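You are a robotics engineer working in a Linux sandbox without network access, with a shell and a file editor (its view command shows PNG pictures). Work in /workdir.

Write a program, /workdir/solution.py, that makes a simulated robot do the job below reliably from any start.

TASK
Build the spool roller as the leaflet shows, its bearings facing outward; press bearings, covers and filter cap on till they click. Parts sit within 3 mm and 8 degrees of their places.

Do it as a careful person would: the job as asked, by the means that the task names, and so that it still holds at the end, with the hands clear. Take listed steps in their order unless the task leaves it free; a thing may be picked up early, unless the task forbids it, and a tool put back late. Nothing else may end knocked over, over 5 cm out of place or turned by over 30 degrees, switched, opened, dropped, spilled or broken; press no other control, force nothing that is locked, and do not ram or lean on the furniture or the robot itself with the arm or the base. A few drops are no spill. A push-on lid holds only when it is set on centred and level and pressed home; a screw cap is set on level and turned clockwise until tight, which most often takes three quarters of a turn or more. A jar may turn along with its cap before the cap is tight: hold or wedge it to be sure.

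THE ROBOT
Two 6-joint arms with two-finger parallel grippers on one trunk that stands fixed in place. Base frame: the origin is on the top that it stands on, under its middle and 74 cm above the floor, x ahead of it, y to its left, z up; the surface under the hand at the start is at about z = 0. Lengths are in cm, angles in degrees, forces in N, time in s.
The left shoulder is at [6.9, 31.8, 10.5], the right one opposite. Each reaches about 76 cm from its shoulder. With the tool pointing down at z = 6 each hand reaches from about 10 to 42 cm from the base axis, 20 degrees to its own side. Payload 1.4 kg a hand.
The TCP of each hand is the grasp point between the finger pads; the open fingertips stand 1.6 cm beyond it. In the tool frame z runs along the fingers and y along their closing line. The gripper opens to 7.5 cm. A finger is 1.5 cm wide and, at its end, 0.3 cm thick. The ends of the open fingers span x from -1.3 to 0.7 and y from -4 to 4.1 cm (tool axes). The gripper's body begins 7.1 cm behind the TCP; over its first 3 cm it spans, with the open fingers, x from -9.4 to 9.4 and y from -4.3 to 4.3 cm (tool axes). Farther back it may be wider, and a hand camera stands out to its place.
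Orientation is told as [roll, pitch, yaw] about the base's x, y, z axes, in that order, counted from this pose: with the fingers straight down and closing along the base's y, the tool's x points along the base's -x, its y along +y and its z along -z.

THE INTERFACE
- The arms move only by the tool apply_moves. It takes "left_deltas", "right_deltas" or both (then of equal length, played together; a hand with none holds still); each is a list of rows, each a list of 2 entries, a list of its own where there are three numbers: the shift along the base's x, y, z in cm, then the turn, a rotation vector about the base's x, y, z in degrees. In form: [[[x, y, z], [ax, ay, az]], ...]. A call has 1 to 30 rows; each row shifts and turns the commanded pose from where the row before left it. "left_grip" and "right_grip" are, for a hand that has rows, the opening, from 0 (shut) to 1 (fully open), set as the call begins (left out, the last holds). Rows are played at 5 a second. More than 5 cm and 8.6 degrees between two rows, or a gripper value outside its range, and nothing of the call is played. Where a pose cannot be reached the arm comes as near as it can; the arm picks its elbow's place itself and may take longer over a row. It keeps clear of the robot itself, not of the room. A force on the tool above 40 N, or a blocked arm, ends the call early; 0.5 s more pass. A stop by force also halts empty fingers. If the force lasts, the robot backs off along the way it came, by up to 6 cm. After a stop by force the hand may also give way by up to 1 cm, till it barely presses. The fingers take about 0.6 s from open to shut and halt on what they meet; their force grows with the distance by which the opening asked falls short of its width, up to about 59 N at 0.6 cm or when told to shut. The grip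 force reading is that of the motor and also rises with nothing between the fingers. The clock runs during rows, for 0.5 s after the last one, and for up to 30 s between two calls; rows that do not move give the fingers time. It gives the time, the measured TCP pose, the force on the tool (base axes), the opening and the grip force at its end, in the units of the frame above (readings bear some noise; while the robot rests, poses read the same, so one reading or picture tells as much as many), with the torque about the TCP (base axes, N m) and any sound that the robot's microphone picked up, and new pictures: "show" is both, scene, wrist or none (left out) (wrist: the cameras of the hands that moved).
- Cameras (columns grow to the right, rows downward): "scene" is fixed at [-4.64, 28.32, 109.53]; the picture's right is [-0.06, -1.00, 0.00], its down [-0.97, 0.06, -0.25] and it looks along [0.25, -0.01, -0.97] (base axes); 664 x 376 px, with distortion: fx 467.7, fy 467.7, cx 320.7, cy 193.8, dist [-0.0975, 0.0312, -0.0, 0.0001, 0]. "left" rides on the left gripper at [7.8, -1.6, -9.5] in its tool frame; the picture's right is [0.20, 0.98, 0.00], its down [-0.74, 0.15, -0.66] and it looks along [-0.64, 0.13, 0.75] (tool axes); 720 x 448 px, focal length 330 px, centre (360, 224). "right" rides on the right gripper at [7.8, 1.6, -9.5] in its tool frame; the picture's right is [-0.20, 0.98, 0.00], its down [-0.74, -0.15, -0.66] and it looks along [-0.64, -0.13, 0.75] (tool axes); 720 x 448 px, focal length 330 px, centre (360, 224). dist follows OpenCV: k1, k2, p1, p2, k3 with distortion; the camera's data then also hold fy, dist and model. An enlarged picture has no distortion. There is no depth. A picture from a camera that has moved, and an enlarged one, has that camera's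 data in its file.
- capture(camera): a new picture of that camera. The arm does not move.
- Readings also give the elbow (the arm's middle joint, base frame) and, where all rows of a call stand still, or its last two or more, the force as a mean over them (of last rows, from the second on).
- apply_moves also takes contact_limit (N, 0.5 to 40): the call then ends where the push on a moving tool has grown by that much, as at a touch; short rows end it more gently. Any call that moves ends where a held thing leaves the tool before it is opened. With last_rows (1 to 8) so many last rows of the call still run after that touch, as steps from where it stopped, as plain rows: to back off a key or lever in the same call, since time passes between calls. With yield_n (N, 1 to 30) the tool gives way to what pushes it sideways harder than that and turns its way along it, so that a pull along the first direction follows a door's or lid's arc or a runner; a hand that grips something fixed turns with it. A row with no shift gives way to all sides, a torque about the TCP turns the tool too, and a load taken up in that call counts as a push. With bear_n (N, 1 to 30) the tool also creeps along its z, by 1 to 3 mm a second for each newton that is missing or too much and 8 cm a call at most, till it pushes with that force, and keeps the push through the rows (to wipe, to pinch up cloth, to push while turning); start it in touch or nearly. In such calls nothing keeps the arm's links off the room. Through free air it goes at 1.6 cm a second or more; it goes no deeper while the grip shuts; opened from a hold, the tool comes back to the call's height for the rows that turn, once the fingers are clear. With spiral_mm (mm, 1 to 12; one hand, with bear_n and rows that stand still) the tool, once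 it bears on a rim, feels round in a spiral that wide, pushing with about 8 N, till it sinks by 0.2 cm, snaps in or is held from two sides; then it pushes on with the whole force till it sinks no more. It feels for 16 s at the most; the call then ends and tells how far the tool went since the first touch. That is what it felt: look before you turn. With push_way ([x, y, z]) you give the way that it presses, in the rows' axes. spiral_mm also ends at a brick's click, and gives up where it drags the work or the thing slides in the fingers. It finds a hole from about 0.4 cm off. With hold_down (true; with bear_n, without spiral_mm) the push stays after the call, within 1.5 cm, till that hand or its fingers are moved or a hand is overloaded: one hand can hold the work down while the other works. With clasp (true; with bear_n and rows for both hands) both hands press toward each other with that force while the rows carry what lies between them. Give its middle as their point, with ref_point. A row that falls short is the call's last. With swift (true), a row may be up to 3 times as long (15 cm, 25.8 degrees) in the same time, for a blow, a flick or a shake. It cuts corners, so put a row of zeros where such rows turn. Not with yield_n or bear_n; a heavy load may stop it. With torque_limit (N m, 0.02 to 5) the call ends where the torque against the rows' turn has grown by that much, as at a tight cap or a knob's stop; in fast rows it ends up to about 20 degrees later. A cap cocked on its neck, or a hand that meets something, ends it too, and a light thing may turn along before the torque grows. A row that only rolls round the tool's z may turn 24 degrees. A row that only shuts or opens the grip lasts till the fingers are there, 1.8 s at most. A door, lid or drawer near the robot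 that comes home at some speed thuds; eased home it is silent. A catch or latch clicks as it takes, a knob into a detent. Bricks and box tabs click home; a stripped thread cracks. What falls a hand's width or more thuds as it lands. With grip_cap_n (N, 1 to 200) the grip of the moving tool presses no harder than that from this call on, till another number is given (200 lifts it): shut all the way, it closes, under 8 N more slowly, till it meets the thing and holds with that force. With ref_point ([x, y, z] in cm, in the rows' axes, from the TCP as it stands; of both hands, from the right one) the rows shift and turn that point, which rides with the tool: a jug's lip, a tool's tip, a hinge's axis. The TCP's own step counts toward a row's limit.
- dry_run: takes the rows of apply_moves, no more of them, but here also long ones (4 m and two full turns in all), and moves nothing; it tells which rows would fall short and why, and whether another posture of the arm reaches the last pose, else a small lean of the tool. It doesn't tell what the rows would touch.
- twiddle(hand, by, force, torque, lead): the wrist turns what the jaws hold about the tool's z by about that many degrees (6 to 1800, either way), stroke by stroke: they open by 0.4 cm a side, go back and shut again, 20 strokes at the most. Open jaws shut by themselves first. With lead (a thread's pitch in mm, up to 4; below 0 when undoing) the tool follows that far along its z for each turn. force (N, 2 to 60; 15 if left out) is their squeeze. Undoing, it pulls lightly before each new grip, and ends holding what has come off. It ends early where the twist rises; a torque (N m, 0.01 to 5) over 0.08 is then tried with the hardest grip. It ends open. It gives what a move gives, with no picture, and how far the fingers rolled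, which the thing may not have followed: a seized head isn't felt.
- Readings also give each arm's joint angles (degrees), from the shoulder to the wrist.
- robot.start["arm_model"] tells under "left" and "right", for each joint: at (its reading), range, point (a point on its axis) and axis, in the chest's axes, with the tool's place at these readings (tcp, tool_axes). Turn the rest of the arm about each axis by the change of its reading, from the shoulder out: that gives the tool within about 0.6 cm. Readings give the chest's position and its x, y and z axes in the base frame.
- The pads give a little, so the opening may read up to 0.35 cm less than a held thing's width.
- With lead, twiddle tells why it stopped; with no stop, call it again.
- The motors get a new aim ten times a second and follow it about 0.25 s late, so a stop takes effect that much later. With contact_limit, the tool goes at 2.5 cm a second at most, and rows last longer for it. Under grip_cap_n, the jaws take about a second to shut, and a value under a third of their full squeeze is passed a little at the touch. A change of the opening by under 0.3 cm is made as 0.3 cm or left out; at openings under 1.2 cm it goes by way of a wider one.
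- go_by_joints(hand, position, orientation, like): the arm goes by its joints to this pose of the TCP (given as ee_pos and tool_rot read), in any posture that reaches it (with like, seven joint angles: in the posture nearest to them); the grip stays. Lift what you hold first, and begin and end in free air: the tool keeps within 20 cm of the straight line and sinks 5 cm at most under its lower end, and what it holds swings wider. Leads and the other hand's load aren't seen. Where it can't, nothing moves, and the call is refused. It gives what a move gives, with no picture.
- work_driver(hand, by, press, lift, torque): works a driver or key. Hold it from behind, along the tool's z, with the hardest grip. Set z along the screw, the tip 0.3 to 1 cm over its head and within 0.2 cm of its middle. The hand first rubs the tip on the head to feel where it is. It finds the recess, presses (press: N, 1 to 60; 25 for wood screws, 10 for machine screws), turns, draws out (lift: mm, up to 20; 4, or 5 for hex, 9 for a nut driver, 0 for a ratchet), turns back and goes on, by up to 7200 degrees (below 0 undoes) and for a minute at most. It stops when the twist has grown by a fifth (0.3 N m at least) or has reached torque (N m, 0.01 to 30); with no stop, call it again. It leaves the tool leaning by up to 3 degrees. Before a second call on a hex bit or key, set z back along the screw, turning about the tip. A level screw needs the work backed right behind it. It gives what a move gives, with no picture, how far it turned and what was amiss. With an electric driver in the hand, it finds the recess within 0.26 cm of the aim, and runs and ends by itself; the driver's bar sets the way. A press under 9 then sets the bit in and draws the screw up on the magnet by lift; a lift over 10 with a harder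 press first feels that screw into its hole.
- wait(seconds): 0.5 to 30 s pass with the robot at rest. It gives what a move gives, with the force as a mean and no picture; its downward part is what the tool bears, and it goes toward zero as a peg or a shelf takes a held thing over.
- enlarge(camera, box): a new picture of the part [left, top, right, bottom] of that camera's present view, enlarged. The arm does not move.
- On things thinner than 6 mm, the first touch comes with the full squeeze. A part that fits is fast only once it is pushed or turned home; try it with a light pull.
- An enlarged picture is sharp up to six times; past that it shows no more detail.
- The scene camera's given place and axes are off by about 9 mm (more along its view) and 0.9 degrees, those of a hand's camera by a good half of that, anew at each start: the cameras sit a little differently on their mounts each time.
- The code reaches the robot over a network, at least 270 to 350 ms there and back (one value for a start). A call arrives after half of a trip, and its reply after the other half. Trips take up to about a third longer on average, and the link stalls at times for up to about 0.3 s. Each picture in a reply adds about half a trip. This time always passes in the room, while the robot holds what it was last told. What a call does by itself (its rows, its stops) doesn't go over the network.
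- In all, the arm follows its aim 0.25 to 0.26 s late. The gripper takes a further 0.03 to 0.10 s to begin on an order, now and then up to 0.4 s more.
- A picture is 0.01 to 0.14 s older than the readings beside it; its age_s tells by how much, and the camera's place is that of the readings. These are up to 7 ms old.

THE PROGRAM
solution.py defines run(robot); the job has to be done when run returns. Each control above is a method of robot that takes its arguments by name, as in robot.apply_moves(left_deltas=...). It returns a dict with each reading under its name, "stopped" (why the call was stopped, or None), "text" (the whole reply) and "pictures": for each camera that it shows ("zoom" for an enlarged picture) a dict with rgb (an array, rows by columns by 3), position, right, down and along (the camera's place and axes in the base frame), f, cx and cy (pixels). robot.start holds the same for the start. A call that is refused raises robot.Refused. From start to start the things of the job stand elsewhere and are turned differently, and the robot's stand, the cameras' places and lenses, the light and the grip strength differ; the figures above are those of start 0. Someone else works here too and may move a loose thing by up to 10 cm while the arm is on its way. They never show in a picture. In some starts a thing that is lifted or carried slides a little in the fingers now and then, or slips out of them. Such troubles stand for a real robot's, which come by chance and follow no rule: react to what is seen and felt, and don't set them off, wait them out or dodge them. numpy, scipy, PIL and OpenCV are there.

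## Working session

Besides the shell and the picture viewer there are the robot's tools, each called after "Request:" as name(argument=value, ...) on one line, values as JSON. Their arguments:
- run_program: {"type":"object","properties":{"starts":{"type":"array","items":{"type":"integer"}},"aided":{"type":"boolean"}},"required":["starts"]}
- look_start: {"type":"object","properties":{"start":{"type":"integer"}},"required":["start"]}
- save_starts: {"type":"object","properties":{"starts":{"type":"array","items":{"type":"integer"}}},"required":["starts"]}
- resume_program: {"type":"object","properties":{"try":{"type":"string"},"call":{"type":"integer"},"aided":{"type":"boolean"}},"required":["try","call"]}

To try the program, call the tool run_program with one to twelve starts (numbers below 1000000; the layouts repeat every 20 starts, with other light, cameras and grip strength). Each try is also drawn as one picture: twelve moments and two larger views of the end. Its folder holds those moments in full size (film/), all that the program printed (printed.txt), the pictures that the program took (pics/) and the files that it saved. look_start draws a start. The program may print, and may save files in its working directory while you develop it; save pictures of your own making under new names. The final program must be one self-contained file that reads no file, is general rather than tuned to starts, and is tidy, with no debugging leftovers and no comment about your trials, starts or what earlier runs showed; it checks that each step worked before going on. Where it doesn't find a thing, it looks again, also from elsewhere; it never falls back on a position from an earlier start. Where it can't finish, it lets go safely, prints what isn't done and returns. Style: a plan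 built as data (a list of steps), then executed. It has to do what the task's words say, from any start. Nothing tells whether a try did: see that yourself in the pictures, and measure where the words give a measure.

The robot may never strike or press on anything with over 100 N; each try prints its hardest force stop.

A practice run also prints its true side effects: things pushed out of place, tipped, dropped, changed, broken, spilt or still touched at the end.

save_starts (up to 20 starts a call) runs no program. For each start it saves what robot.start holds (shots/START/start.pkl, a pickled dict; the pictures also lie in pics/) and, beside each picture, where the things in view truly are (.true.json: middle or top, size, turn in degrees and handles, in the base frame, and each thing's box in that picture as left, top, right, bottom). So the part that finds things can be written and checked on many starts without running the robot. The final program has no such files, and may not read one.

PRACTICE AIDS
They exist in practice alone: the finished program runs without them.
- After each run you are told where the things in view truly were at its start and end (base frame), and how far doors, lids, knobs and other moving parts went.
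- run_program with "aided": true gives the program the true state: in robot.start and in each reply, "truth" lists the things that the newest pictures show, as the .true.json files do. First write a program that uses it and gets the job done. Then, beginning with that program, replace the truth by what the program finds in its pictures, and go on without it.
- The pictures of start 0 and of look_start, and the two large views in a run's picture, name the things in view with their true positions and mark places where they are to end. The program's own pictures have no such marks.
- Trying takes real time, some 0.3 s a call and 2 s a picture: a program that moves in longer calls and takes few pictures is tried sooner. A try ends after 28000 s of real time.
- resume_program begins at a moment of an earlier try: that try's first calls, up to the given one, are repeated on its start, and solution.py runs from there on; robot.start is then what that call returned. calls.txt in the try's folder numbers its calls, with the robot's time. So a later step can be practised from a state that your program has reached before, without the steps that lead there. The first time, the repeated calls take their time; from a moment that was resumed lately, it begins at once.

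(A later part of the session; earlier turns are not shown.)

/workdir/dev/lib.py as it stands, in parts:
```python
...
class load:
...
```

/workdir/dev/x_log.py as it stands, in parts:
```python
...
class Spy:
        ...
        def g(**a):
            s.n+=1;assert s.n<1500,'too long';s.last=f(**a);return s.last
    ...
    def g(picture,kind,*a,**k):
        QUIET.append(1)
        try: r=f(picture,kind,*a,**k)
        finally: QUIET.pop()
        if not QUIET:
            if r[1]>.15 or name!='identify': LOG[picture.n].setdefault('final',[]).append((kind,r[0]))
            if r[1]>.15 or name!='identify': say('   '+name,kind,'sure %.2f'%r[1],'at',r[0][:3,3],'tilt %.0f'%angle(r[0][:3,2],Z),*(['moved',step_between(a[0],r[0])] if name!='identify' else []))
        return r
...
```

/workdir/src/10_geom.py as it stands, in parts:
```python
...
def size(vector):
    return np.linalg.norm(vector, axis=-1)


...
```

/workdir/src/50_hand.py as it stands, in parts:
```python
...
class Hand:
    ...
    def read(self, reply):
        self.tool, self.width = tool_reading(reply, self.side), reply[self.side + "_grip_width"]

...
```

```bash
cd /workdir && cat src/40_arm.py src/45_grasps.py; cat dev/x_log.py dev/x_full.py dev/f.sh dev/lib.py dev/mshow.py
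```

```text
# ---------------------------------------------------------------- the arms and the room they need

SIDE = {"left": 1, "right": -1}
OTHER = {"left": "right", "right": "left"}
JOINT_LOW, JOINT_HIGH = np.array([-148, -88, 2, -88, 2, -118]), np.array([173, 118, 175, 88, 178, 118])
UPPER_ARM, FOREARM, WRIST_DROP = 26.4, np.array([24.5, 0, 6]), 7.395
WRIST = np.array([-4.4, 0, -16.64])     # in tool axes


def shoulder(side):
    return np.array([6, 30 * SIDE[side], 10.5])


def joints_for(side, tool):
    """The six joint angles for a pose of the tool, or for each of many. NaN where it is out of reach."""
    sign, axes = SIDE[side], tool[..., :3, :3]
    x, y, z = np.moveaxis(tool[..., :3, 3] + axes @ WRIST - shoulder(side), -1, 0)
    swing = np.arctan2(y, x)
    cos, sin = np.cos(swing)[..., None], np.sin(swing)[..., None]
    outward, sideways = cos * axes[..., 0, :] + sin * axes[..., 1, :], cos * axes[..., 1, :] - sin * axes[..., 0, :]
    pitch = np.arctan2(-outward[..., 2], -axes[..., 2, 2])
    bend, roll = np.arcsin(np.clip(sideways[..., 2], -1, 1)), np.arctan2(-sideways[..., 0], sideways[..., 1])
    out, up = np.hypot(x, y) - 2 + WRIST_DROP * np.sin(pitch), z + WRIST_DROP * np.cos(pitch)
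    forearm = size(FOREARM)
    with np.errstate(invalid="ignore"):
        fold = np.arccos((out ** 2 + up ** 2 - UPPER_ARM ** 2 - forearm ** 2) / (2 * UPPER_ARM * forearm))
    lift = np.arctan2(out, up) - np.arctan2(forearm * np.sin(fold), UPPER_ARM + forearm * np.cos(fold))
    fold = fold + np.arctan2(FOREARM[2], FOREARM[0])
    return np.degrees(np.stack([-sign * swing, lift, fold, pitch + np.pi - lift - fold,
                                np.pi / 2 + sign * bend, sign * roll], -1))


def joint_room(joints):
    """How far each joint is from its nearer stop."""
    return np.nan_to_num(np.minimum(joints - JOINT_LOW, JOINT_HIGH - joints), nan=-99.0)


def links_for(side, joints):
    """The poses of the upper arm, the forearm, the wrist link and the tool."""
    sign = SIDE[side]
    upper = pose(shoulder(side), turn(-sign * joints[0] * Z)) @ pose(2 * X, turn(joints[1] * Y))
    fore = upper @ pose(UPPER_ARM * Z, turn((joints[2] - 90) * Y))
    wrist = fore @ pose(FOREARM, turn((joints[3] - 90) * Y))
    rolled = pose(-WRIST_DROP * Z, turn(sign * (joints[4] - 90) * X) @ turn(sign * joints[5] * Z) @ turn(180 * Y))
    return upper, fore, wrist, wrist @ rolled @ pose(-WRIST)


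def chain(first, last, count):
    """A row of balls; a ball is x, y, z and radius."""
    return np.linspace(first, last, count)


def carried(where, balls):
    """The balls at a pose, or at each of many poses in turn."""
    places = balls[:, :3] @ np.swapaxes(where[..., :3, :3], -1, -2) + where[..., None, :3, 3]
    return np.c_[places.reshape(-1, 3), np.resize(balls[:, 3], places.size // 3)]


LINK_BALLS = [chain((0, 0, 0, 5), (0, 0, UPPER_ARM, 5), 6),
              chain((5, 0, 6, 4), (*FOREARM, 4), 6),
              np.array([(4, 0, -2, 3), (4, 0, -WRIST_DROP, 3.4), (7.5, 0, -WRIST_DROP, 3.4)])]


@lru_cache(None)
def hand_balls(opening):
    """Balls that fill the fingers, the gripper's body and the camera, in tool axes, with room for a lean."""
    fingers, z = [], TIP[2] - 0.15
    while z > -7.5:
        front, back, inner, outer = (np.interp(z, FINGER[:, 0], column) for column in FINGER.T[1:])
        r, back = (outer - inner) / 2, min(back, np.interp(z, (-6.2, 0), (-9.6, 0)))
        count = int((front - back) / (2 * r)) + 1
        fingers += [chain((back + r, side * (opening / 2 + inner + r), z, r),
                          (front - r, side * (opening / 2 + inner + r), z, r), count) for side in (1, -1)]
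        z -= 1.7 * r
    body = [chain((-8, y, -8.6, 1.8), (-0.6, y, -8.6, 1.8), 4) for y in (-3, 0, 3)]
    motors = [chain((-4.4, 0, -11, 3.4), (-4.4, 0, -17.5, 3.4), 3), [(-8, 0, -11.5, 2.4)]]
    camera = [chain((9, -1.6, -11.2, 1.9), (9, 1.6, -11.2, 1.9), 2), chain((0, 0, -13, 1), (6.5, 0, -12, 1.8), 4)]
    balls = np.concatenate(fingers + body + motors + camera)
    balls[:, 3] += 0.03 * size(balls[:, :3] - TIP)
    return balls


def arm_balls(side, joints, hand):
    """All balls of an arm at these angles; `hand` holds those that ride with the tool."""
    return np.concatenate([carried(link, balls) for link, balls in zip(links_for(side, joints), LINK_BALLS + [hand])])


def gap_between(balls, others):
    return (cdist(balls[:, :3], others[:, :3]) - balls[:, 3:] - others[:, 3]).min()


def own_gap(balls):
    """The gap between an arm's hand and its upper arm."""
    return gap_between(balls[sum(map(len, LINK_BALLS)):], balls[:4])


Box = namedtuple("Box", "where half corner")     # its upright edges are rounded by `corner`


def gap_to_boxes(balls, boxes):
    """For each ball, the gap to the nearest box."""
    where, half, corner = (np.array(column) for column in zip(*boxes))
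    beyond = np.abs((balls[None, :, :3] - where[:, None, :3, 3]) @ where[:, :3, :3]) - half[:, None]
    x, y, z = beyond[..., 0] + corner[:, None], beyond[..., 1] + corner[:, None], beyond[..., 2]

    def joined(a, b):
        return np.hypot(np.maximum(a, 0), np.maximum(b, 0)) + np.minimum(np.maximum(a, b), 0)

    return joined(joined(x, y) - corner[:, None], z).min(0) - balls[:, 3]


def boxes_of(kind, where):
    boxes = []
    for piece in SHAPES[kind].pieces:
        low, high = piece.min(0), piece.max(0)
        half = (high - low) / 2
        is_round = abs(half[0] - half[1]) < 0.01
        boxes.append(Box(where @ pose(low + half), half, half[0] * is_round))
    return boxes


@lru_cache(None)
def balls_of(kind):
    """Balls round the edges of a part."""
    ends = SHAPES[kind].ends
    points = np.linspace(ends[:, 0], ends[:, 1], 12).reshape(-1, 3)
    points = points[np.unique(np.rint(points / 1.2), axis=0, return_index=True)[1]]
    return np.c_[points, np.full(len(points), 0.2)]


BENCH = Box(pose((30, 0, -10)), (99, 150, 11.5), 0)     # as high as the boards on it
CAMERA_STAND = [Box(pose((0, 0, 0)), (5.5, 5.5, 11), 5.5), Box(pose((-2, 0, 40)), (4, 4, 40), 4)]


def find_way(start, goal, room, wanted):
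    """Joint angles to pass through, so that `room(joints)` stays above `wanted`, or grows from a tight end."""
    tight = [min(wanted, room(end) - 0.3) for end in (start, goal)]

    def is_free(a, b):
        shares = np.linspace(0, 1, int(np.abs(b - a).max() / 4) + 2)
        for share in sorted(shares, key=lambda s: (4 * s + 0.1) % 1):
            at = a + (b - a) * share
            least = min(wanted, *(low + 0.04 * np.abs(at - end).max() for low, end in zip(tight, (start, goal))))
            if room(at) < least:
                return False
        return True

    if is_free(start, goal):
        return [goal]
    trees = [[[start]], [[goal]]]
    for draw in range(400):
        spread = min(1, 0.25 + draw / 60) * np.array([25, 15, 20, 25, 25, 30])
        via = start + (goal - start) * RANDOM.random(6) + RANDOM.normal([0, -5, -5, 0, 0, 0], spread)
        via = np.clip(via, JOINT_LOW + 3, JOINT_HIGH - 3)
        nearest = [min(tree, key=lambda way: size(way[-1] - via) + 25 * len(way)) for tree in trees]
        linked = [room(via) > wanted and is_free(way[-1], via) for way in nearest]
        if all(linked):
            return nearest[0][1:] + [via] + nearest[1][::-1]
        for tree, way, link in zip(trees, nearest, linked):
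            tree += [way + [via]] * int(link)
    return None


# ---------------------------------------------------------------- grasps and hand-overs

# `tool` is the hand's pose in the part's frame, `width` what the fingers then span, `gap` their opening on the way.
Grasp = namedtuple("Grasp", "name tool width gap cost")


def grasps_at(name, tip, along, closing, width, gap, cost=0.0, rolls=(0, 180), yaws=(0,), leans=(0,)):
    """Grasps with the finger ends at `tip`: rolled about the hand's z, leant about its y, yawed about the part's z."""
    return [Grasp(name, spin(yaw * Z) @ frame(tip, closing, along) @ spin(roll * Z)
                  @ pose((0.005 * lean, 0, -0.007 * abs(lean)), turn(lean * Y)) @ pose(-TIP),
                  width, gap, cost + abs(lean) / 4) for lean in leans for yaw in yaws for roll in rolls]


def round_grasps(top, bottom, side):
    """Each argument is the height of the finger ends on the part's axis, and the part's width there."""
    grasps = (grasps_at("mount", top[0] * Z, -Z, Y, top[1], top[1] + 1.4, rolls=ALL_ROUND, leans=LEANS)
              + grasps_at("bottom", bottom[0] * Z, Z, Y, bottom[1], bottom[1] + 1.4, rolls=ALL_ROUND, leans=LEANS))
    for along in (turn(lean * Y) @ -X for lean in (0, -30, 30)):
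        grasps += grasps_at("side", side[0] * Z + 0.6 * along, along, Y, side[1], side[1] + 1.4, yaws=ALL_ROUND)
    return grasps


LEANS = (0, -25, 25)
ALL_ROUND = range(0, 360, 30)
GRASPS = {
    "cheek": (grasps_at("mount", (0, -0.6, 0), -Y, Z, 0.6, 2.4)
              + grasps_at("edges", (0, -0.85, -0.18), -Z, Y, 4.9, 6.1, leans=LEANS)
              + grasps_at("back", (0, -0.85, 0.25), Z, Y, 4.9, 6.1)
              + [grasp for end in (-1, 1) for grasp in
                 grasps_at("pin", (end * PIN_X, 0, 0.45), -Z, X, 0.72, 2.4, cost=15)
                 + grasps_at("corner", (end * 3.2, -1.0, 0), (-end, 1, 0), Z, 0.6, 2.4)]),
    "cover": (grasps_at("mount", (0, -0.4, 0.42), -Y, Z, 1.3, 2.6, yaws=(0, 180))
              + grasps_at("rib", (2.0, 0, 0.4), -Z, Y, 1.2, 2.4, yaws=(0, 180), leans=LEANS)
              + grasps_at("edges", (3.8, 0, -0.14), -Z, Y, 2.8, 4.2, cost=4, yaws=(0, 180), leans=LEANS)
              + grasps_at("back", (3.3, 0, 0.3), Z, Y, 2.8, 4.2, yaws=(0, 180))
              + grasps_at("end", (3.4, 0, 0), -X, Z, 0.47, 2.2, yaws=(0, 180))),
    "bearing": (grasps_at("mount", (0.6, 0, 0), -X, Z, 0.7, 1.9, yaws=ALL_ROUND)
                + grasps_at("lying", -0.27 * Z, -Z, Y, 2.2, 3.6, rolls=ALL_ROUND)
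                + grasps_at("lying", 0.27 * Z, Z, Y, 2.2, 3.6, rolls=ALL_ROUND)),
    "cup": round_grasps((-0.05, 2.8), (-0.55, 1.8), (0.2, 2.8)),
    "plug": round_grasps((0.5, 2.0), (-0.5, 2.0), (0, 2.0)),
    "cap": round_grasps((-0.3, 3.1), (-0.2, 3.1), (-0.2, 3.1)),
}
BACK_OFF = 4.5       # a hand comes in straight from this far
MEETING_LOW, MEETING_HIGH = np.array([11, -10, 6.5]), np.array([36, 16, 24])


def backed(tool, distance):
    return tool @ pose(-distance * Z)


def hands_fit(giving, taking):
    """The least gap between the hands while one comes in and shuts, and then the other opens and leaves."""
    return min(gap_between(carried(holder.tool, hand_balls(holder.width)),
                           carried(backed(mover.tool, distance), hand_balls(opening)))
               for holder, mover in ((giving, taking), (taking, giving))
               for distance, opening in [(0, mover.width)] + [(far, mover.gap) for far in (0, 0.6, 1.5, BACK_OFF)])


def find_meeting(kind, grasps, boxes, rounds=4):
    """A low pose of the part at which both hands have their grasps (a dict by side), and its cost."""
    def reach_cost(parts):
        cost = parts[:, 2, 3] + 0.25 * size(parts[:, :2, 3] - (16, 2))
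        for side, grasp in grasps.items():
            for distance in (0, BACK_OFF):
                room = joint_room(joints_for(side, parts @ backed(grasp.tool, distance)))
                cost += 0.02 * (np.maximum(18 - room, 0) ** 2).sum(1) + 100 * (room.min(1) < 5)
        return cost

    def room_cost(parts):
        balls = np.concatenate([balls_of(kind)] + [carried(backed(grasp.tool, distance), hand_balls(grasp.gap)[-50:])
                                                   for grasp in grasps.values() for distance in (0, BACK_OFF)])
        gaps = gap_to_boxes(carried(parts, balls), boxes).reshape(len(parts), -1).min(1)
        return 4 * np.maximum(3 - gaps, 0) + 100 * (gaps < 1.2)

    def scattered(places, turns):
        parts = np.tile(np.eye(4), (len(places), 1, 1))
        parts[:, :3, 3], parts[:, :3, :3] = places, turns
        return parts

    parts = scattered(RANDOM.uniform(MEETING_LOW, MEETING_HIGH, (8000, 3)), Rotation.random(8000, RANDOM).as_matrix())
    parts = parts[np.argsort(reach_cost(parts) - parts[:, 2, 3])[:150]]
    for spread in 0.75 ** np.arange(rounds * 2):
        costs = reach_cost(parts) + room_cost(parts)
        order = np.argsort(costs)
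        best, cost = parts[order[0]], costs[order[0]]
        seeds = parts[np.repeat(order[:10], 10)]
        turns = Rotation.from_rotvec(RANDOM.normal(0, 0.2 * spread, (100, 3))).as_matrix() @ seeds[:, :3, :3]
        places = np.clip(RANDOM.normal(seeds[:, :3, 3], 3 * spread), MEETING_LOW, MEETING_HIGH)
        parts = np.r_[seeds[::10], scattered(places, turns)]
    return best, cost if cost < 100 else np.inf


@lru_cache(None)
def takers(kind, giving):
    """The grasps, by number, with which the other hand can take over from this one, each with a rough cost."""
    options, grasps = [], GRASPS[kind]
    for number, taking in enumerate(grasps):
        spread = angle(grasps[giving].tool[:3, 2], taking.tool[:3, 2])
        gap = hands_fit(grasps[giving], taking) if spread > 55 else 0
        if gap > 0.05:
            options.append((number, 8 + taking.cost + max(0, spread - 110) / 6 + 40 * max(0, 0.4 - gap)))
    return options


def plan_route(kind, starts, toll, end_cost, boxes):
    """The best chain of holds (side, grasp number) from one of the `starts` (cost, hold); or None.
    `toll(hold)` is the cost of taking a hold, `end_cost(route)` that of ending with this route."""
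    queue, routes, reached = [(cost + toll(hold), [hold]) for cost, hold in starts], [], set()
    heapq.heapify(queue)

    @lru_cache(None)
    def meeting_cost(*holds):
        return find_meeting(kind, {side: GRASPS[kind][number] for side, number in holds}, boxes, 2)[1]

    while queue and len(routes) < 8:
        cost, route = heapq.heappop(queue)
        total = cost + end_cost(route)
        for pair in zip(route, route[1:]):
            total += meeting_cost(*pair) if total < np.inf else 0
        if total < np.inf:
            routes.append((total, route))
        elif len(route) < 3 and route[-1] not in reached:
            reached.add(route[-1])
            side, number = route[-1]
            for taking, more in takers(kind, number):
                heapq.heappush(queue, (cost + more + toll((OTHER[side], taking)), route + [(OTHER[side], taking)]))
    return min(routes)[1] if routes else None



# ======== DEV LOGGING
import pickle,time,traceback
np.set_printoptions(precision=2,suppress=True,linewidth=200)
LOG=[];OUT=open('log.txt','w')
def say(*a): print(*a,file=OUT);OUT.flush()
_look=Hand.look
def look(self,*a,**k):
    p=_look(self,*a,**k);p.n=len(LOG)
    LOG.append(dict(png=cv2.imencode('.png',p.rgb.astype(np.uint8))[1],f=p.focal,cx=p.centre[0]+.5,cy=p.centre[1]+.5,eye=p.eye,tint=p.tint,side=self.side,tool=self.tool,width=self.width,other=self.other.tool,owidth=self.other.width,fits=[],truth=[t for t in self.robot.last.get('truth',[]) if 'corners' not in t],held=self.load and (self.load.kind,self.held,self.grasp)))
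    say('  pic',p.n,self.side,'f %.0f'%p.focal);return p
Hand.look=look
_fit=fit
NAME={id(v):k for k,v in SHAPES.items()}
def fit(p,parts,guess,slack,plays=(),back=None):
    r=_fit(p,parts,guess,slack,plays,back);parts=r.parts;names=[NAME.get(id(s),'hand') for s,_ in parts]
    if hasattr(p,'n') and not QUIET:
        LOG[p.n]['fits'].append(([(n,at) for n,(_,at) in zip(names,parts)],guess,r[0],r[1],slack))
        LOG[p.n].setdefault('final',[]).extend((n,r[0]@at) for n,(_,at) in zip(names,parts) if n!='hand')
        say('   fit','+'.join(n[:3] for n in names),'match %.2f'%r[1],'at',r[0][:3,3],'moved',step_between(guess,r[0]))
    return r
_play=Hand.play
def play(self,aims,*a,**k):
    try:
        _play(self,aims,*a,**k);r=self.robot.last
    except Setback as e:
        say('  SETBACK in play',e,EXTRA(self.robot.last));raise
    say(' #%d t%.0f'%(self.robot.n,r['clock']),self.side[0],len(aims),a,k,self.tool[:3,3],'err',step_between(self.aim,self.tool)[:3],'F',np.array(r[self.side+'_contact_force']),'w',self.width,r[self.side+'_grasp_force'],EXTRA(r));return r
Hand.play=play
def EXTRA(r): return ' | '.join(x for x in r['text'].split('\n') if not x.startswith(('left_','right_','chest','clock','truth','left joints allow','right joints allow')))[:500]
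class Spy:
    def __init__(s,r): s.r=r;s.n=0;s.start=r.start;s.Refused=r.Refused;s.last=r.start
    def __getattr__(s,k):
        f=getattr(s.r,k)
        def g(**a):
            s.n+=1;assert s.n<1500,'too long';s.last=f(**a);return s.last
        return g
def logged(f):
    def run(robot):
        try: f(Spy(robot))
        except Exception: traceback.print_exc(file=OUT)
        finally: pickle.dump(LOG,open('log.pkl','wb'));pickle.dump(CHECK,open('check.pkl','wb'));OUT.flush()
    return run
def _final(name):
    f=globals()[name]
    def g(picture,kind,*a,**k):
        QUIET.append(1)
        try: r=f(picture,kind,*a,**k)
        finally: QUIET.pop()
        if not QUIET:
            if r[1]>.15 or name!='identify': LOG[picture.n].setdefault('final',[]).append((kind,r[0]))
            if r[1]>.15 or name!='identify': say('   '+name,kind,'sure %.2f'%r[1],'at',r[0][:3,3],'tilt %.0f'%angle(r[0][:3,2],Z),*(['moved',step_between(a[0],r[0])] if name!='identify' else []))
        return r
    globals()[name]=g
QUIET=[]
for _n in ('identify','follow','locate'): _final(_n)
import io,base64,zlib
CHECK={}
class _P(pickle.Pickler):
    def persistent_id(s,o):
        if isinstance(o,Spy): return 'robot'
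        if isinstance(o,type) and globals().get(o.__name__) is o and o.__name__ in('Bench','Hand','Thing','Picture','Grasp','Step','Box'): return o.__name__
        if isinstance(o,np.ndarray) and o.size>100000: return 'none'
def checkpoint(bench,tag=''):
    f=io.BytesIO();_P(f).dump(bench);CHECK[bench.robot.n]=base64.b64encode(zlib.compress(f.getvalue())).decode();say('===== CHECKPOINT',bench.robot.n,tag)
def restore(robot,n,text):
    class U(pickle.Unpickler):
        def persistent_load(s,k): return robot if k=='robot' else None if k=='none' else globals()[k]
    robot.n=n;return U(io.BytesIO(zlib.decompress(base64.b64decode(text)))).load()
RESUME=None
def true(robot,*names,near=None):
    r=robot.capture(camera='left');say('TRUE',[(t['name'][-5:],t['centre'],t.get('tilt'),t.get('yaw')) for t in r['truth'] if any(t['name'].endswith(n) for n in names) and (near is None or size(np.array(t['centre'])-near)<9)])
def _wrap(owner,name,before=None,after=None):
    f=owner[name] if isinstance(owner,dict) else getattr(owner,name)
    def g(*a,**k):
        if before: before(*a)
        r=f(*a,**k)
        if after: after(r,*a)
        return r
    owner.__setitem__(name,g) if isinstance(owner,dict) else setattr(owner,name,g)
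TB=[None]
def terr(b,kind,rel):
    T=b.robot.last.get('truth',[])
    for t in T:
        if t['name']=='roller base': TB[0]=pose(np.array(t['centre'])*[1,1,0],turn((t['yaw']+90)*Z))
    c=apply(rel,{'cheek':(0,-.85,.7),'cover':(0,0,.44)}.get(kind,(0,0,0)))
    return TB[0] is not None and min([apply(inv(TB[0]),t['centre'])-c for t in T if t['name'].endswith(kind)],key=size,default=None)
def attempt(b,f,n=3):
    for k in range(n):
        try: return f()
        except (Setback,b.robot.Refused) as e:
            say('RETRY',e)
            for h in b.hands.values(): h.back_out()
    raise Setback('gave up')
G=globals()
_wrap(G,'plan_route',lambda *a:CPU.append(time.process_time()),lambda r,kind,*a:say('ROUTE',kind,r and [(s[0],n,GRASPS[kind][n].name) for s,n in r],'cpu %.0f'%(time.process_time()-CPU.pop())))
CPU=[]
_wrap(G,'take',lambda h,t,n,s:say('TAKE',h.side,t.kind,GRASPS[t.kind][n].name,t.place))
_wrap(G,'sight_held',None,lambda r,h:say('HELD',h.side,'slip',step_between(inv(GRASPS[h.load.kind][h.grasp].tool),h.held)))
_wrap(G,'set_down',lambda h:say('SETDOWN',h.side))
_wrap(Fitter,'sight',None,lambda r,f,*a:f.hand.load and say('OFF',(inv(f.seat)@f.hand.tool@f.hand.held)[:3,3],step_between(f.tool_for(0),f.hand.tool)[3:],'true-est',terr(f.bench,f.step.kind,inv(f.bench.base)@f.hand.tool@f.hand.held)))
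_wrap(Fitter,'come_near',lambda f:checkpoint(f.bench,'in hand '+f.step.name))
_wrap(Fitter,'feel_in',lambda f:say('FEEL'),lambda r,f:checkpoint(f.bench,'is in '+f.step.name))
_init=Setback.__init__
def _si(s,*a): _init(s,*a);say('SETBACK',*a)
Setback.__init__=_si

_wrap(Fitter,'carry_out',lambda f:checkpoint(f.bench,'begin '+f.step.name),lambda r,f:true(f.bench.robot,'base','cheek','cover','bearing','cup','plug','cap',near=f.seat[:3,3]))
_wrap(Fitter,'confirm',lambda f:say('CONFIRM'))
_wrap(Fitter,'press_home',lambda f:checkpoint(f.bench,'press '+f.step.name))
_run=run
@logged
def run(robot):
    if not RESUME: return _run(robot)
    b=restore(robot,*RESUME[:2]);todo=PLAN[RESUME[2]:]
    while todo and persist(b,Fitter(b,todo[0]).carry_out): print('Done',todo.pop(0).name)
    persist(b,lambda:stand_clear(b))
#!/bin/bash
# f.sh RUN [from] [extra pattern]
/workdir/dev/tl.sh $1 "${2:-.}" ${W:-170} | grep -E "^(=====|ROUTE|SETB|SETD|OFF|FEEL|TRUE|[A-Za-z]*Error${3:+|$3})|heard" | sed 's/^ #\([0-9]*\) .* w /#\1 w /'
import glob,pickle,json,time,sys
for _f in sorted(glob.glob('/workdir/src/[1-9]*.py')): exec(compile(open(_f).read(),_f,'exec'))
from PIL import Image
np.set_printoptions(precision=2,suppress=True,linewidth=170)
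MNT={'left':pose((7.8,-1.61,-9.49),turn((-34.31,-27.95,74.71))),'right':pose((7.79,1.61,-9.5),turn((-29.46,-36.23,96.83)))}
def rd(r,h): return pose(r[h+'_ee_pos'],Rotation.from_euler('xyz',r[h+'_tool_rot'],degrees=True).as_matrix()@np.diag([-1.,1,-1]))
def shot(path):
    j=json.load(open(path+'.json'));j['rgb']=np.array(Image.open(path+'.png').convert('RGB'));return j
def eye_of(j): return pose(j['position'],Rotation.from_matrix(np.column_stack([j['right'],j['down'],j['along']])).as_matrix())
def overlay(pic,items,text='',gamma=.8):
    im=(255*(pic.rgb/255)**gamma).astype(np.uint8)
    for it in items:
        sh=SHAPES[it[0]] if isinstance(it[0],str) else it[0]
        _,px,_,o=pic.marks(sh,it[1],it[2] if len(it)>2 else ())
        for p,k in zip(px,o): cv2.circle(im,tuple((p*16).round().astype(int)),8,(0,0,255) if k else (255,0,255),-1,cv2.LINE_AA,4)
    im=np.ascontiguousarray(im[::-1,::-1]);cv2.putText(im,text,(4,22),0,.7,(0,0,0),4);cv2.putText(im,text,(4,22),0,.7,(255,255,0),2);return im
def sheet(ims,out='/tmp/a.png',cols=2,scale=1):
    ims=[cv2.resize(i,(int(720*scale),int(448*scale)),interpolation=cv2.INTER_AREA) for i in ims]
    while len(ims)%cols: ims.append(ims[0]*0)
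    Image.fromarray(np.vstack([np.hstack(ims[i:i+cols]) for i in range(0,len(ims),cols)])).save(out)
class load:
    def __init__(s,run): s.L=pickle.load(open(glob.glob(f'/workdir/runs/{run}*/log.pkl')[0] if '_' not in run else f'/workdir/runs/{run}/log.pkl','rb'))
    def __len__(s): return len(s.L)
    def __getitem__(s,n):
        e=dict(s.L[n]);e['rgb']=cv2.imdecode(e['png'],1)
        p=Picture(e,e['eye'],e['tint'],[(hand_shape(round(e['width'],1)),e['tool'])]);p.e=e;return p
def truth(s):
    T={}
    for f in glob.glob(f'/workdir/shots/{s%20}/pics/*.true.json'):
        for t in json.load(open(f))['things']: T[(t['name'],tuple(np.round(t['centre'])))]=t
    return list(T.values())
import io,base64,zlib
def bench_at(run,n):
    class U(pickle.Unpickler):
        def persistent_load(s,k): return None if k in('robot','none') else globals()[k]
    return U(io.BytesIO(zlib.decompress(base64.b64decode(pickle.load(open(f'/workdir/runs/{run}/check.pkl','rb'))[n])))).load()
# mshow.py cols scale RUN:n,n ...
exec(open('/workdir/dev/lib.py').read())
ims=[]
for a in sys.argv[3:]:
  run,ns=a.split(':');P=load(run.replace('s','_start'))
  for n in map(int,ns.split(',')):
    p=P[n];best={}
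    for k,w in p.e.get('final',[]):
        best={key:v for key,v in best.items() if v[0]!=k or size(v[1][:3,3]-w[:3,3])>1.5};best[len(best),id(w)]=(k,w)
    its=list(best.values())
    ims.append(overlay(p,[(k,w,[(SHAPES[k2],inv(w)@w2) for k2,w2 in its if w2 is not w]) for k,w in its],'%s %d %s'%(run,n%len(P),p.e['side'][0])))
sheet(ims,cols=int(sys.argv[1]),scale=float(sys.argv[2]))
```

```bash
cd /workdir && cat dev/tl.sh; dev/tl.sh 024_start36 "begin far cover" 190 | grep -vE "^ #" | head -90
```

```text
#!/bin/bash
# tl.sh RUN [from-pattern]
f=$(ls -d /workdir/runs/$1*/ | tail -1)log.txt
sed -n "/${2:-.}/,\$p" $f | sed "s/  */ /g; s/ () {}//; s/{'grip_cap_n': \([0-9]*\)}/cap\1/; s/\[ /[/g; s/ \]/]/g; s/\b0\././g" | cut -c1-${3:-200}
===== CHECKPOINT 536 begin far cover
 pic 214 right f 330
 fit bas+che+che+bea+bea+cov+bea+bea match 1.00 at [28.24 26. .27] moved [-.26 .24 .23 -.59 -.89 .72]
 fit bas+che+che+bea+bea+cov+bea+bea match 1.00 at [28.25 25.99 .27] moved [-.2 .26 .28 -.64 -.92 .67]
 fit bas+che+che+bea+bea+cov+bea+bea match 1.00 at [27.91 24.38 1.41] moved [-.23 .2 .27 -.53 -1.17 .49]
 fit bas+che+che+bea+bea+cov+bea+bea match .18 at [48.69 -23.1 .06] moved [.46 1.09 .06 -6.69 .29 2.93]
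 fit bas+che+che+bea+bea+cov+bea+bea match .18 at [47.84 -22.58 -.42] moved [-.4 1.61 -.42 -3.67 -.24 -2.33]
 identify cover sure .71 at [35.28 -8.96 1.16] tilt 1
 identify cup sure .21 at [31.1 16.05 2.47] tilt 90
 identify cup sure .24 at [52.68 -21.41 1.67] tilt 105
 identify cup sure .30 at [31.71 16.76 1.83] tilt 71
 pic 215 right f 712
 identify cover sure .67 at [35.07 -9.12 1.25] tilt 1
 locate cover sure .67 at [35.07 -9.12 1.25] tilt 1 moved [-.22 -.16 .09 -.01 .82 -.36]
ROUTE cover [('r', 4, 'rib'), ('l', 0, 'mount')] cpu 4
TAKE right cover rib [35.07 -9.12 1.25]
 pic 216 right f 481
 follow cover sure .66 at [35.39 -8.93 1.25] tilt 2 moved [.33 .19 . .56 .85 .24]
 pic 217 right f 529
 follow cover sure .66 at [35.46 -8.98 1.34] tilt 2 moved [.07 -.05 .09 -.35 .16 -.34]
 pic 218 right f 490
 follow cover sure .56 at [35.57 -9.01 1.35] tilt 2 moved [.11 -.03 .01 -.09 -.1 -.09]
 pic 219 right f 497
 locate cover sure .63 at [35.51 -8.99 5.55] tilt 3 moved [-. -.03 -.02 .11 .25 .13]
HELD right slip [-.06 -.01 -.06 -.28 .12 -.14]
 pic 220 right f 498
 locate cover sure .51 at [16.5 2.16 5.96] tilt 52 moved [-.2 .06 -.11 -1.18 -.07 -.01]
 locate cover sure .64 at [16.72 2.18 5.95] tilt 52 moved [.03 .09 -.11 -1.2 -.7 -.65]
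HELD right slip [-.11 -.05 .07 .98 -.77 -.14]
TAKE left cover mount [16.72 2.18 5.95]
 pic 221 left f 368
 pic 222 right f 500
 fit cov+han match .77 at [16.45 2.35 5.43] moved [-.27 .17 -.52 2.38 -.32 -.59]
 fit cov+han match .78 at [16.45 2.34 5.42] moved [.59 1.92 1.84 2.22 -.25 -.67]
 fit cov+han match .78 at [16.45 2.34 5.42] moved [-.14 -.22 -.18 2.17 -.25 -.69]
 fit cov+han match .78 at [16.45 2.34 5.42] moved [-1.12 -2.18 -2.14 2.14 -.23 -.7]
 fit cov+han match .77 at [16.45 2.34 5.42] moved [-2.45 .81 1.13 2.01 -.18 -.77]
 fit cov+han match .63 at [18.92 1.97 4.94] moved [-.65 -1.67 -1.47 -4.54 1.23 -2.49]
 fit cov+han match .62 at [18.59 .72 3.69] moved [.36 1.32 1.51 -3.75 .35 -1.81]
 fit cov+han match .62 at [18.53 1.92 4.95] moved [-2.29 -1.18 -.73 -4.82 3.28 -4.39]
 fit cov+han match .37 at [18.21 -3.44 4.69] moved [.02 -.62 -.48 -2.64 -1.49 .73]
 pic 223 left f 386
 pic 224 right f 696
 fit cov+han match .79 at [16.59 2.34 5.46] moved [.15 . .03 -.42 -.21 .29]
 fit cov+han match .74 at [16.54 1.27 4.52] moved [.13 -.24 -.11 -4.97 -.94 .37]
 fit cov+han match .80 at [16.59 2.34 5.46] moved [-.03 .11 .11 -.4 -.23 .31]
 pic 225 left f 372
 pic 226 right f 829
 fit cov+han match .78 at [16.6 2.3 5.43] moved [.01 -.04 -.03 -1.85 1.49 .17]
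 fit cov+han match .72 at [16.89 1.78 5.18] moved [.23 -.08 .13 -7.04 1.7 -1.97]
 fit cov+han match .77 at [16.6 2.3 5.43] moved [-.23 .09 .07 -1.82 1.47 .2]
 fit cov+han match .72 at [16.61 2.4 5.53] moved [-.44 -.12 -.13 1.39 .1 .29]
 pic 227 left f 371
 pic 228 right f 829
 fit cov+han match .78 at [16.7 2.34 5.43] moved [.1 .04 . -.14 -.02 -.03]
 fit cov+han match .81 at [16.61 1.82 5.01] moved [-.09 .1 -.08 1.41 -1.59 .45]
 fit cov+han match .79 at [16.7 2.32 5.42] moved [-.18 .24 .02 -.53 .07 -.08]
 pic 229 left f 504
 locate cover sure .56 at [16.46 1.87 5.1] tilt 54 moved [-.13 -.03 .14 .53 .35 .37]
HELD left slip [-.22 .1 .56 .56 .17 -.47]
===== CHECKPOINT 573 in hand far cover
 pic 230 left f 330
 fit bas+che+che+bea+bea+cov+bea+bea match .89 at [28.49 25.92 -.] moved [-.02 .16 -.05 .12 -.1 .25]
OFF [-.56 3.57 1.25] [.26 -.35 -.66] true-est [-.22 .29 .5]
 pic 231 left f 506
 locate cover sure .58 at [33.8 28.41 7.47] tilt 92 moved [-. .01 -. . .08 -.01]
HELD left slip [-.22 .09 .56 .64 .17 -.47]
 pic 232 left f 330
 fit bas+che+che+bea+bea+cov+bea+bea match .85 at [28.61 26.04 .05] moved [.12 .12 .05 .26 .1 .03]
OFF [-.15 .07 1.81] [-.34 -.37 .] true-est [-.15 .34 .59]
FEEL
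 pic 233 left f 330
 fit bas+che+che+bea+bea+cov+bea+bea match .89 at [28.59 25.98 .01] moved [-.02 -.05 -.03 .01 .23 -.17]
OFF [.09 -.06 .84] [-.22 -.2 .17] true-est [-.18 .29 .56]
 pic 234 left f 330
 fit bas+che+che+bea+bea+cov+bea+bea match .87 at [28.52 25.94 .] moved [-.06 -.04 -.01 -.02 -.02 -.08]
OFF [.15 -. .76] [-.46 -1.58 .39] true-est [-.2 .33 .62]
 pic 235 left f 330
 fit bas+che+che+bea+bea+cov+bea+bea match .84 at [28.58 26.04 -.02] moved [.06 .1 -.02 .01 .69 -.08]
OFF [-.02 .09 .87] [-.31 -1.36 .54] true-est [-.08 .3 .52]
 pic 236 left f 330
 fit bas+che+che+bea+bea+cov+bea+bea match .85 at [28.6 26. .08] moved [.02 -.04 .1 -.02 -.64 .08]
OFF [-.05 -.42 .86] [-.47 .77 -.16] true-est [-.1 .35 .66]
 pic 237 left f 330
 fit bas+che+che+bea+bea+cov+bea+bea match .85 at [28.59 26.06 .04] moved [-.01 .06 -.04 .04 .33 .07]
OFF [-.14 -.05 .93] [.5 -.56 .17] true-est [-.07 .32 .61]
 pic 238 left f 330
 fit bas+che+che+bea+bea+cov+bea+bea match .85 at [28.64 26.08 .09] moved [.05 .02 .05 -.02 -.46 .28]
OFF [-.22 -.32 .91] [-.29 .5 -.3] true-est [-.16 .41 .69]
 pic 239 left f 330
```

```bash
cd /workdir && python3 dev/mshow.py 2 1 024s36:227,228,229,231
```

```text
(no output)
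```

View /tmp/a.png

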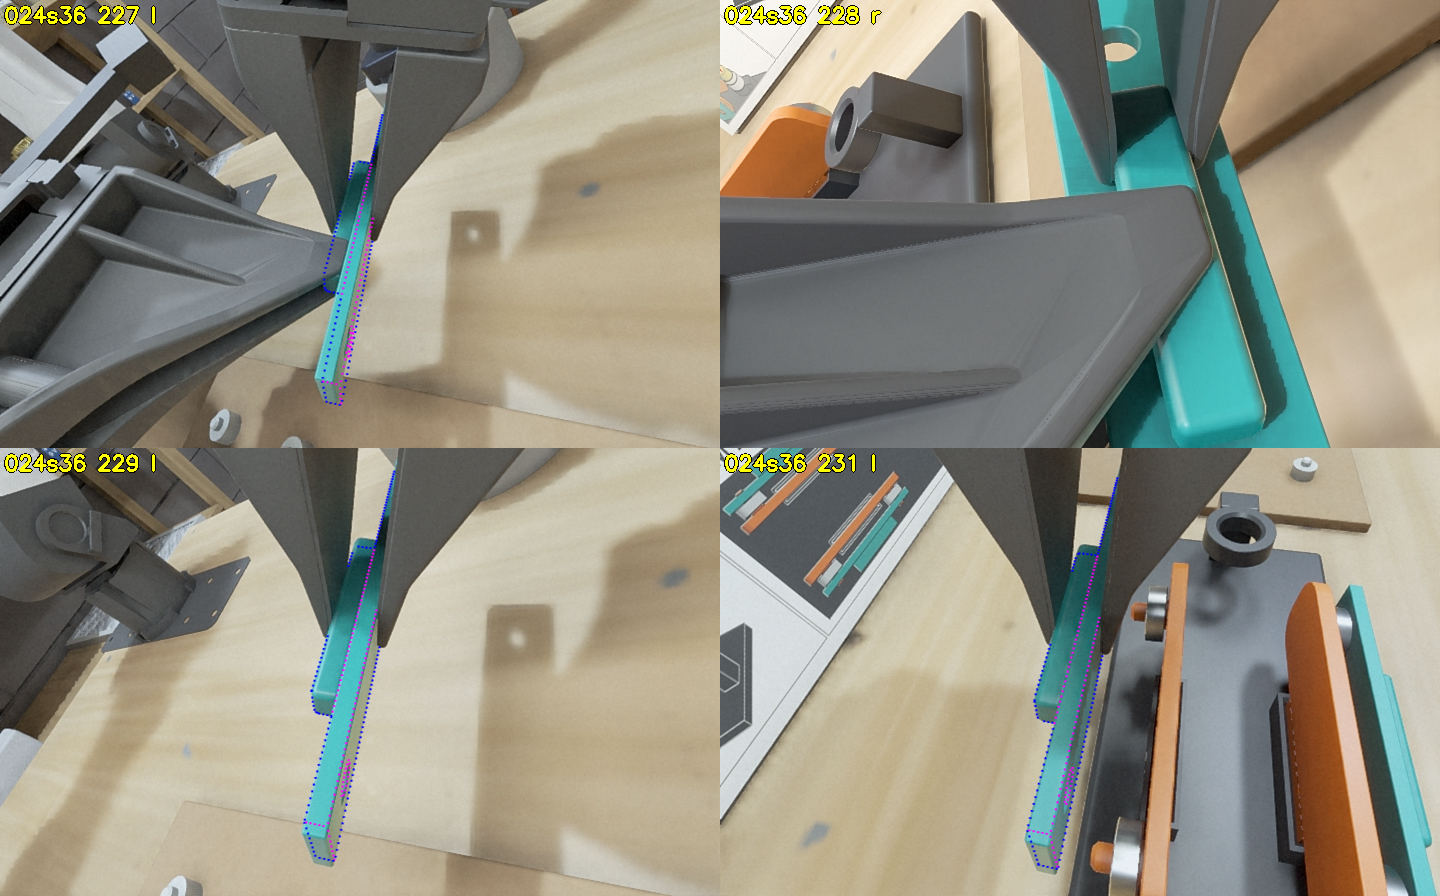

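```bash
cd /workdir && W=130 dev/f.sh 024_start36 "in hand far cover" | head -60 | cut -c1-100
```

```text
===== CHECKPOINT 573 in hand far cover
OFF [-.56 3.57 1.25] [.26 -.35 -.66] true-est [-.22 .29 .5]
OFF [-.15 .07 1.81] [-.34 -.37 .] true-est [-.15 .34 .59]
FEEL
OFF [.09 -.06 .84] [-.22 -.2 .17] true-est [-.18 .29 .56]
OFF [.15 -. .76] [-.46 -1.58 .39] true-est [-.2 .33 .62]
OFF [-.02 .09 .87] [-.31 -1.36 .54] true-est [-.08 .3 .52]
OFF [-.05 -.42 .86] [-.47 .77 -.16] true-est [-.1 .35 .66]
OFF [-.14 -.05 .93] [.5 -.56 .17] true-est [-.07 .32 .61]
OFF [-.22 -.32 .91] [-.29 .5 -.3] true-est [-.16 .41 .69]
OFF [-.16 -.28 .99] [-.62 .06 .02] true-est [-.15 .34 .62]
OFF [-.08 -.14 .77] [-.6 -1.6 .24] true-est [-.21 .35 .56]
OFF [-.24 -.05 .84] [-.2 -.92 .43] true-est [-.06 .32 .56]
OFF [.16 .16 .98] [. .38 -.12] true-est [-.12 .31 .6]
OFF [.22 .03 .79] [-.25 -.52 -.05] true-est [-.13 .34 .58]
OFF [.16 .18 .86] [.01 .42 -.07] true-est [-.09 .3 .62]
OFF [-.21 -.57 .88] [-.31 .75 -.15] true-est [-.15 .38 .61]
OFF [-.28 -.54 .9] [1.2 -.14 -.06] true-est [-.17 .31 .64]
OFF [-.25 -.37 1.01] [.54 -.33 -.22] true-est [-.19 .37 .5]
OFF [-.18 -.4 .78] [.23 -1.65 .27] true-est [-.22 .29 .58]
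OFF [-.46 -.3 .91] [-.04 -.99 .41] true-est [-.16 .27 .53]
OFF [.31 .31 1.03] [.26 .22 -.43] true-est [-.1 .38 .63]
OFF [.4 .39 .79] [.02 -.87 -.37] true-est [-.13 .3 .62]
OFF [.23 .36 1.] [.25 -. -.45] true-est [-.12 .35 .54]
SETBACK the far cover does not go in
===== CHECKPOINT 651 begin far cover
===== CHECKPOINT 652 in hand far cover
OFF [.06 3.09 1.52] [-.11 1.06 .] true-est [-.1 .28 .61]
OFF [.06 .35 1.64] [-.13 -.07 .05] true-est [-.12 .32 .63]
FEEL
OFF [-.04 .03 .96] [.31 -.32 .04] true-est [-.11 .32 .61]
OFF [-.17 .16 .74] [-.16 -1.89 .21] true-est [-.17 .36 .64]
OFF [-.26 .17 .99] [.22 -.97 .19] true-est [-.16 .24 .44]
OFF [-.14 -.29 .92] [-.01 .15 .25] true-est [-.19 .33 .49]
OFF [-.07 -.44 .78] [-.19 -.88 .28] true-est [-.2 .35 .56]
OFF [-.27 -.5 .77] [-.28 .28 .17] true-est [-.18 .27 .46]
OFF [.25 .22 .95] [.29 .24 .37] true-est [-.2 .32 .55]
OFF [.19 .13 .75] [.15 -.87 .3] true-est [-.19 .27 .6]
OFF [. .35 1.03] [-.29 -.82 .53] true-est [-.14 .28 .45]
OFF [-.16 -.33 .98] [-.11 -.04 .27] true-est [-.11 .27 .47]
OFF [-.28 -.34 .9] [-.36 .21 -.09] true-est [-.13 .32 .45]
OFF [-.43 -.62 .82] [-.31 -.68 -.35] true-est [-.16 .37 .57]
OFF [-.46 -.51 .8] [.09 -.02 -.28] true-est [-.12 .3 .5]
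OFF [.46 .34 1.] [.8 .6 .11] true-est [-.17 .22 .55]
OFF [.3 .51 .95] [-.34 .08 -.26] true-est [-.2 .32 .55]
OFF [.24 .54 .69] [-.36 -.92 -.58] true-est [-.25 .36 .63]
OFF [-.23 .36 .87] [-.77 -.22 -.43] true-est [-.12 .3 .56]
SETBACK the far cover does not go in
===== CHECKPOINT 714 begin far cover
===== CHECKPOINT 715 in hand far cover
OFF [-.2 3.65 1.64] [.06 .36 .1] true-est [-.11 .35 .58]
OFF [-.11 .4 1.74] [.04 -.33 -.04] true-est [-.2 .38 .62]
FEEL
OFF [.02 .15 .95] [-.23 .04 -.06] true-est [-.2 .38 .49]
OFF [-.01 .01 .97] [.38 -.21 .15] true-est [-.12 .3 .58]
OFF [.02 -.14 .76] [.32 -1.33 .23] true-est [-.2 .35 .56]
OFF [-.22 .01 .97] [-.3 -.79 -.01] true-est [-.17 .34 .47]
OFF [-.05 -.31 .85] [.3 .33 -.09] true-est [-.16 .28 .44]
OFF [-.15 -.25 .98] [.61 .37 .18] true-est [-.21 .25 .53]
OFF [-.1 -.13 .76] [.01 -1.2 .24] true-est [-.21 .3 .57]
```

```bash
cd /workdir && cat > dev/t_ties.py <<'E'
exec(open('/workdir/dev/lib.py').read())
for d in sorted(glob.glob('/workdir/runs/024_*')):
    P=load(d.split('/')[-1])
    for n,e in enumerate(P.L):
        F=[f for f in e['fits'] if len(f[0])==2 and f[0][1][0]=='hand']
        if not F: continue
        b=max(F,key=lambda f:f[3]);g=F[0][1]
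        dist=size(b[2][:3,3]-F[0][2][:3,3])
        if dist>.15 or size(b[2][:3,3]-g[:3,3])>2*F[0][4][0]: print(d[-2:],n,e['side'][0],F[0][0][0][0],'slack',F[0][4][0],'first %.2f moved %.2f'%(F[0][3],size(F[0][2][:3,3]-g[:3,3])),'best %.2f moved %.2f'%(b[3],size(b[2][:3,3]-g[:3,3])))
E
python3 dev/t_ties.py
```

```text
21 17 r cheek slack 0.4 first 0.87 moved 0.89 best 0.88 moved 0.89
21 50 r cheek slack 1.2 first 0.80 moved 3.29 best 0.82 moved 3.25
21 85 l bearing slack 1.2 first 0.89 moved 0.94 best 0.95 moved 1.36
21 111 l bearing slack 1.2 first 0.93 moved 1.36 best 0.94 moved 1.51
21 137 l cover slack 1.2 first 0.58 moved 1.12 best 0.85 moved 3.27
21 165 l bearing slack 1.2 first 0.86 moved 0.94 best 0.89 moved 1.10
21 192 l bearing slack 1.2 first 0.84 moved 1.34 best 0.90 moved 1.62
21 256 r cup slack 1.2 first 0.95 moved 2.80 best 0.95 moved 2.80
21 268 l cup slack 1.2 first 0.47 moved 1.26 best 0.85 moved 2.43
21 292 r pinched plug slack 1.2 first 0.75 moved 3.24 best 0.81 moved 3.40
24 64 l cheek slack 0.4 first 0.86 moved 0.15 best 0.89 moved 0.25
24 68 l cheek slack 0.2 first 0.94 moved 0.20 best 0.95 moved 0.02
24 142 l cover slack 1.2 first 0.80 moved 0.52 best 0.82 moved 0.87
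24 146 l cover slack 0.2 first 0.85 moved 1.04 best 0.86 moved 1.03
27 25 l cheek slack 1.2 first 0.92 moved 2.65 best 0.92 moved 2.65
27 52 r cheek slack 1.2 first 0.92 moved 2.72 best 0.92 moved 2.72
27 116 l bearing slack 1.2 first 0.89 moved 2.00 best 0.92 moved 2.19
27 148 l cover slack 1.2 first 0.69 moved 1.38 best 0.92 moved 2.64
27 167 l cover slack 1.2 first 0.89 moved 2.44 best 0.89 moved 2.43
27 222 l bearing slack 1.2 first 0.94 moved 2.11 best 0.96 moved 2.21
27 246 l cover slack 1.2 first 0.88 moved 2.55 best 0.88 moved 2.55
27 272 r cup slack 1.2 first 0.97 moved 2.69 best 0.97 moved 2.69
27 282 l cup slack 1.2 first 0.48 moved 1.55 best 0.81 moved 1.07
27 308 r pinched plug slack 1.2 first 0.91 moved 2.51 best 0.91 moved 2.51
32 37 l cheek slack 0.2 first 0.91 moved 0.07 best 0.93 moved 0.25
32 280 l cover slack 0.2 first 0.82 moved 0.50 best 0.82 moved 0.50
35 54 r cheek slack 1.2 first 0.85 moved 3.24 best 0.85 moved 3.24
35 235 l cover slack 1.2 first 0.58 moved 1.44 best 0.97 moved 3.03
35 289 l cup slack 1.2 first 0.53 moved 1.34 best 0.80 moved 2.30
35 315 r pinched plug slack 1.2 first 0.86 moved 2.45 best 0.86 moved 2.45
36 35 l cheek slack 0.2 first 0.93 moved 0.10 best 0.94 moved 0.25
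36 138 r cover slack 0.4 first 0.85 moved 0.04 best 0.85 moved 0.31
36 227 l cover slack 0.2 first 0.78 moved 0.11 best 0.81 moved 0.63
39 164 l bearing slack 1.2 first 0.85 moved 1.49 best 0.89 moved 2.46
39 166 l bearing slack 0.4 first 0.88 moved 0.21 best 0.96 moved 0.42
```

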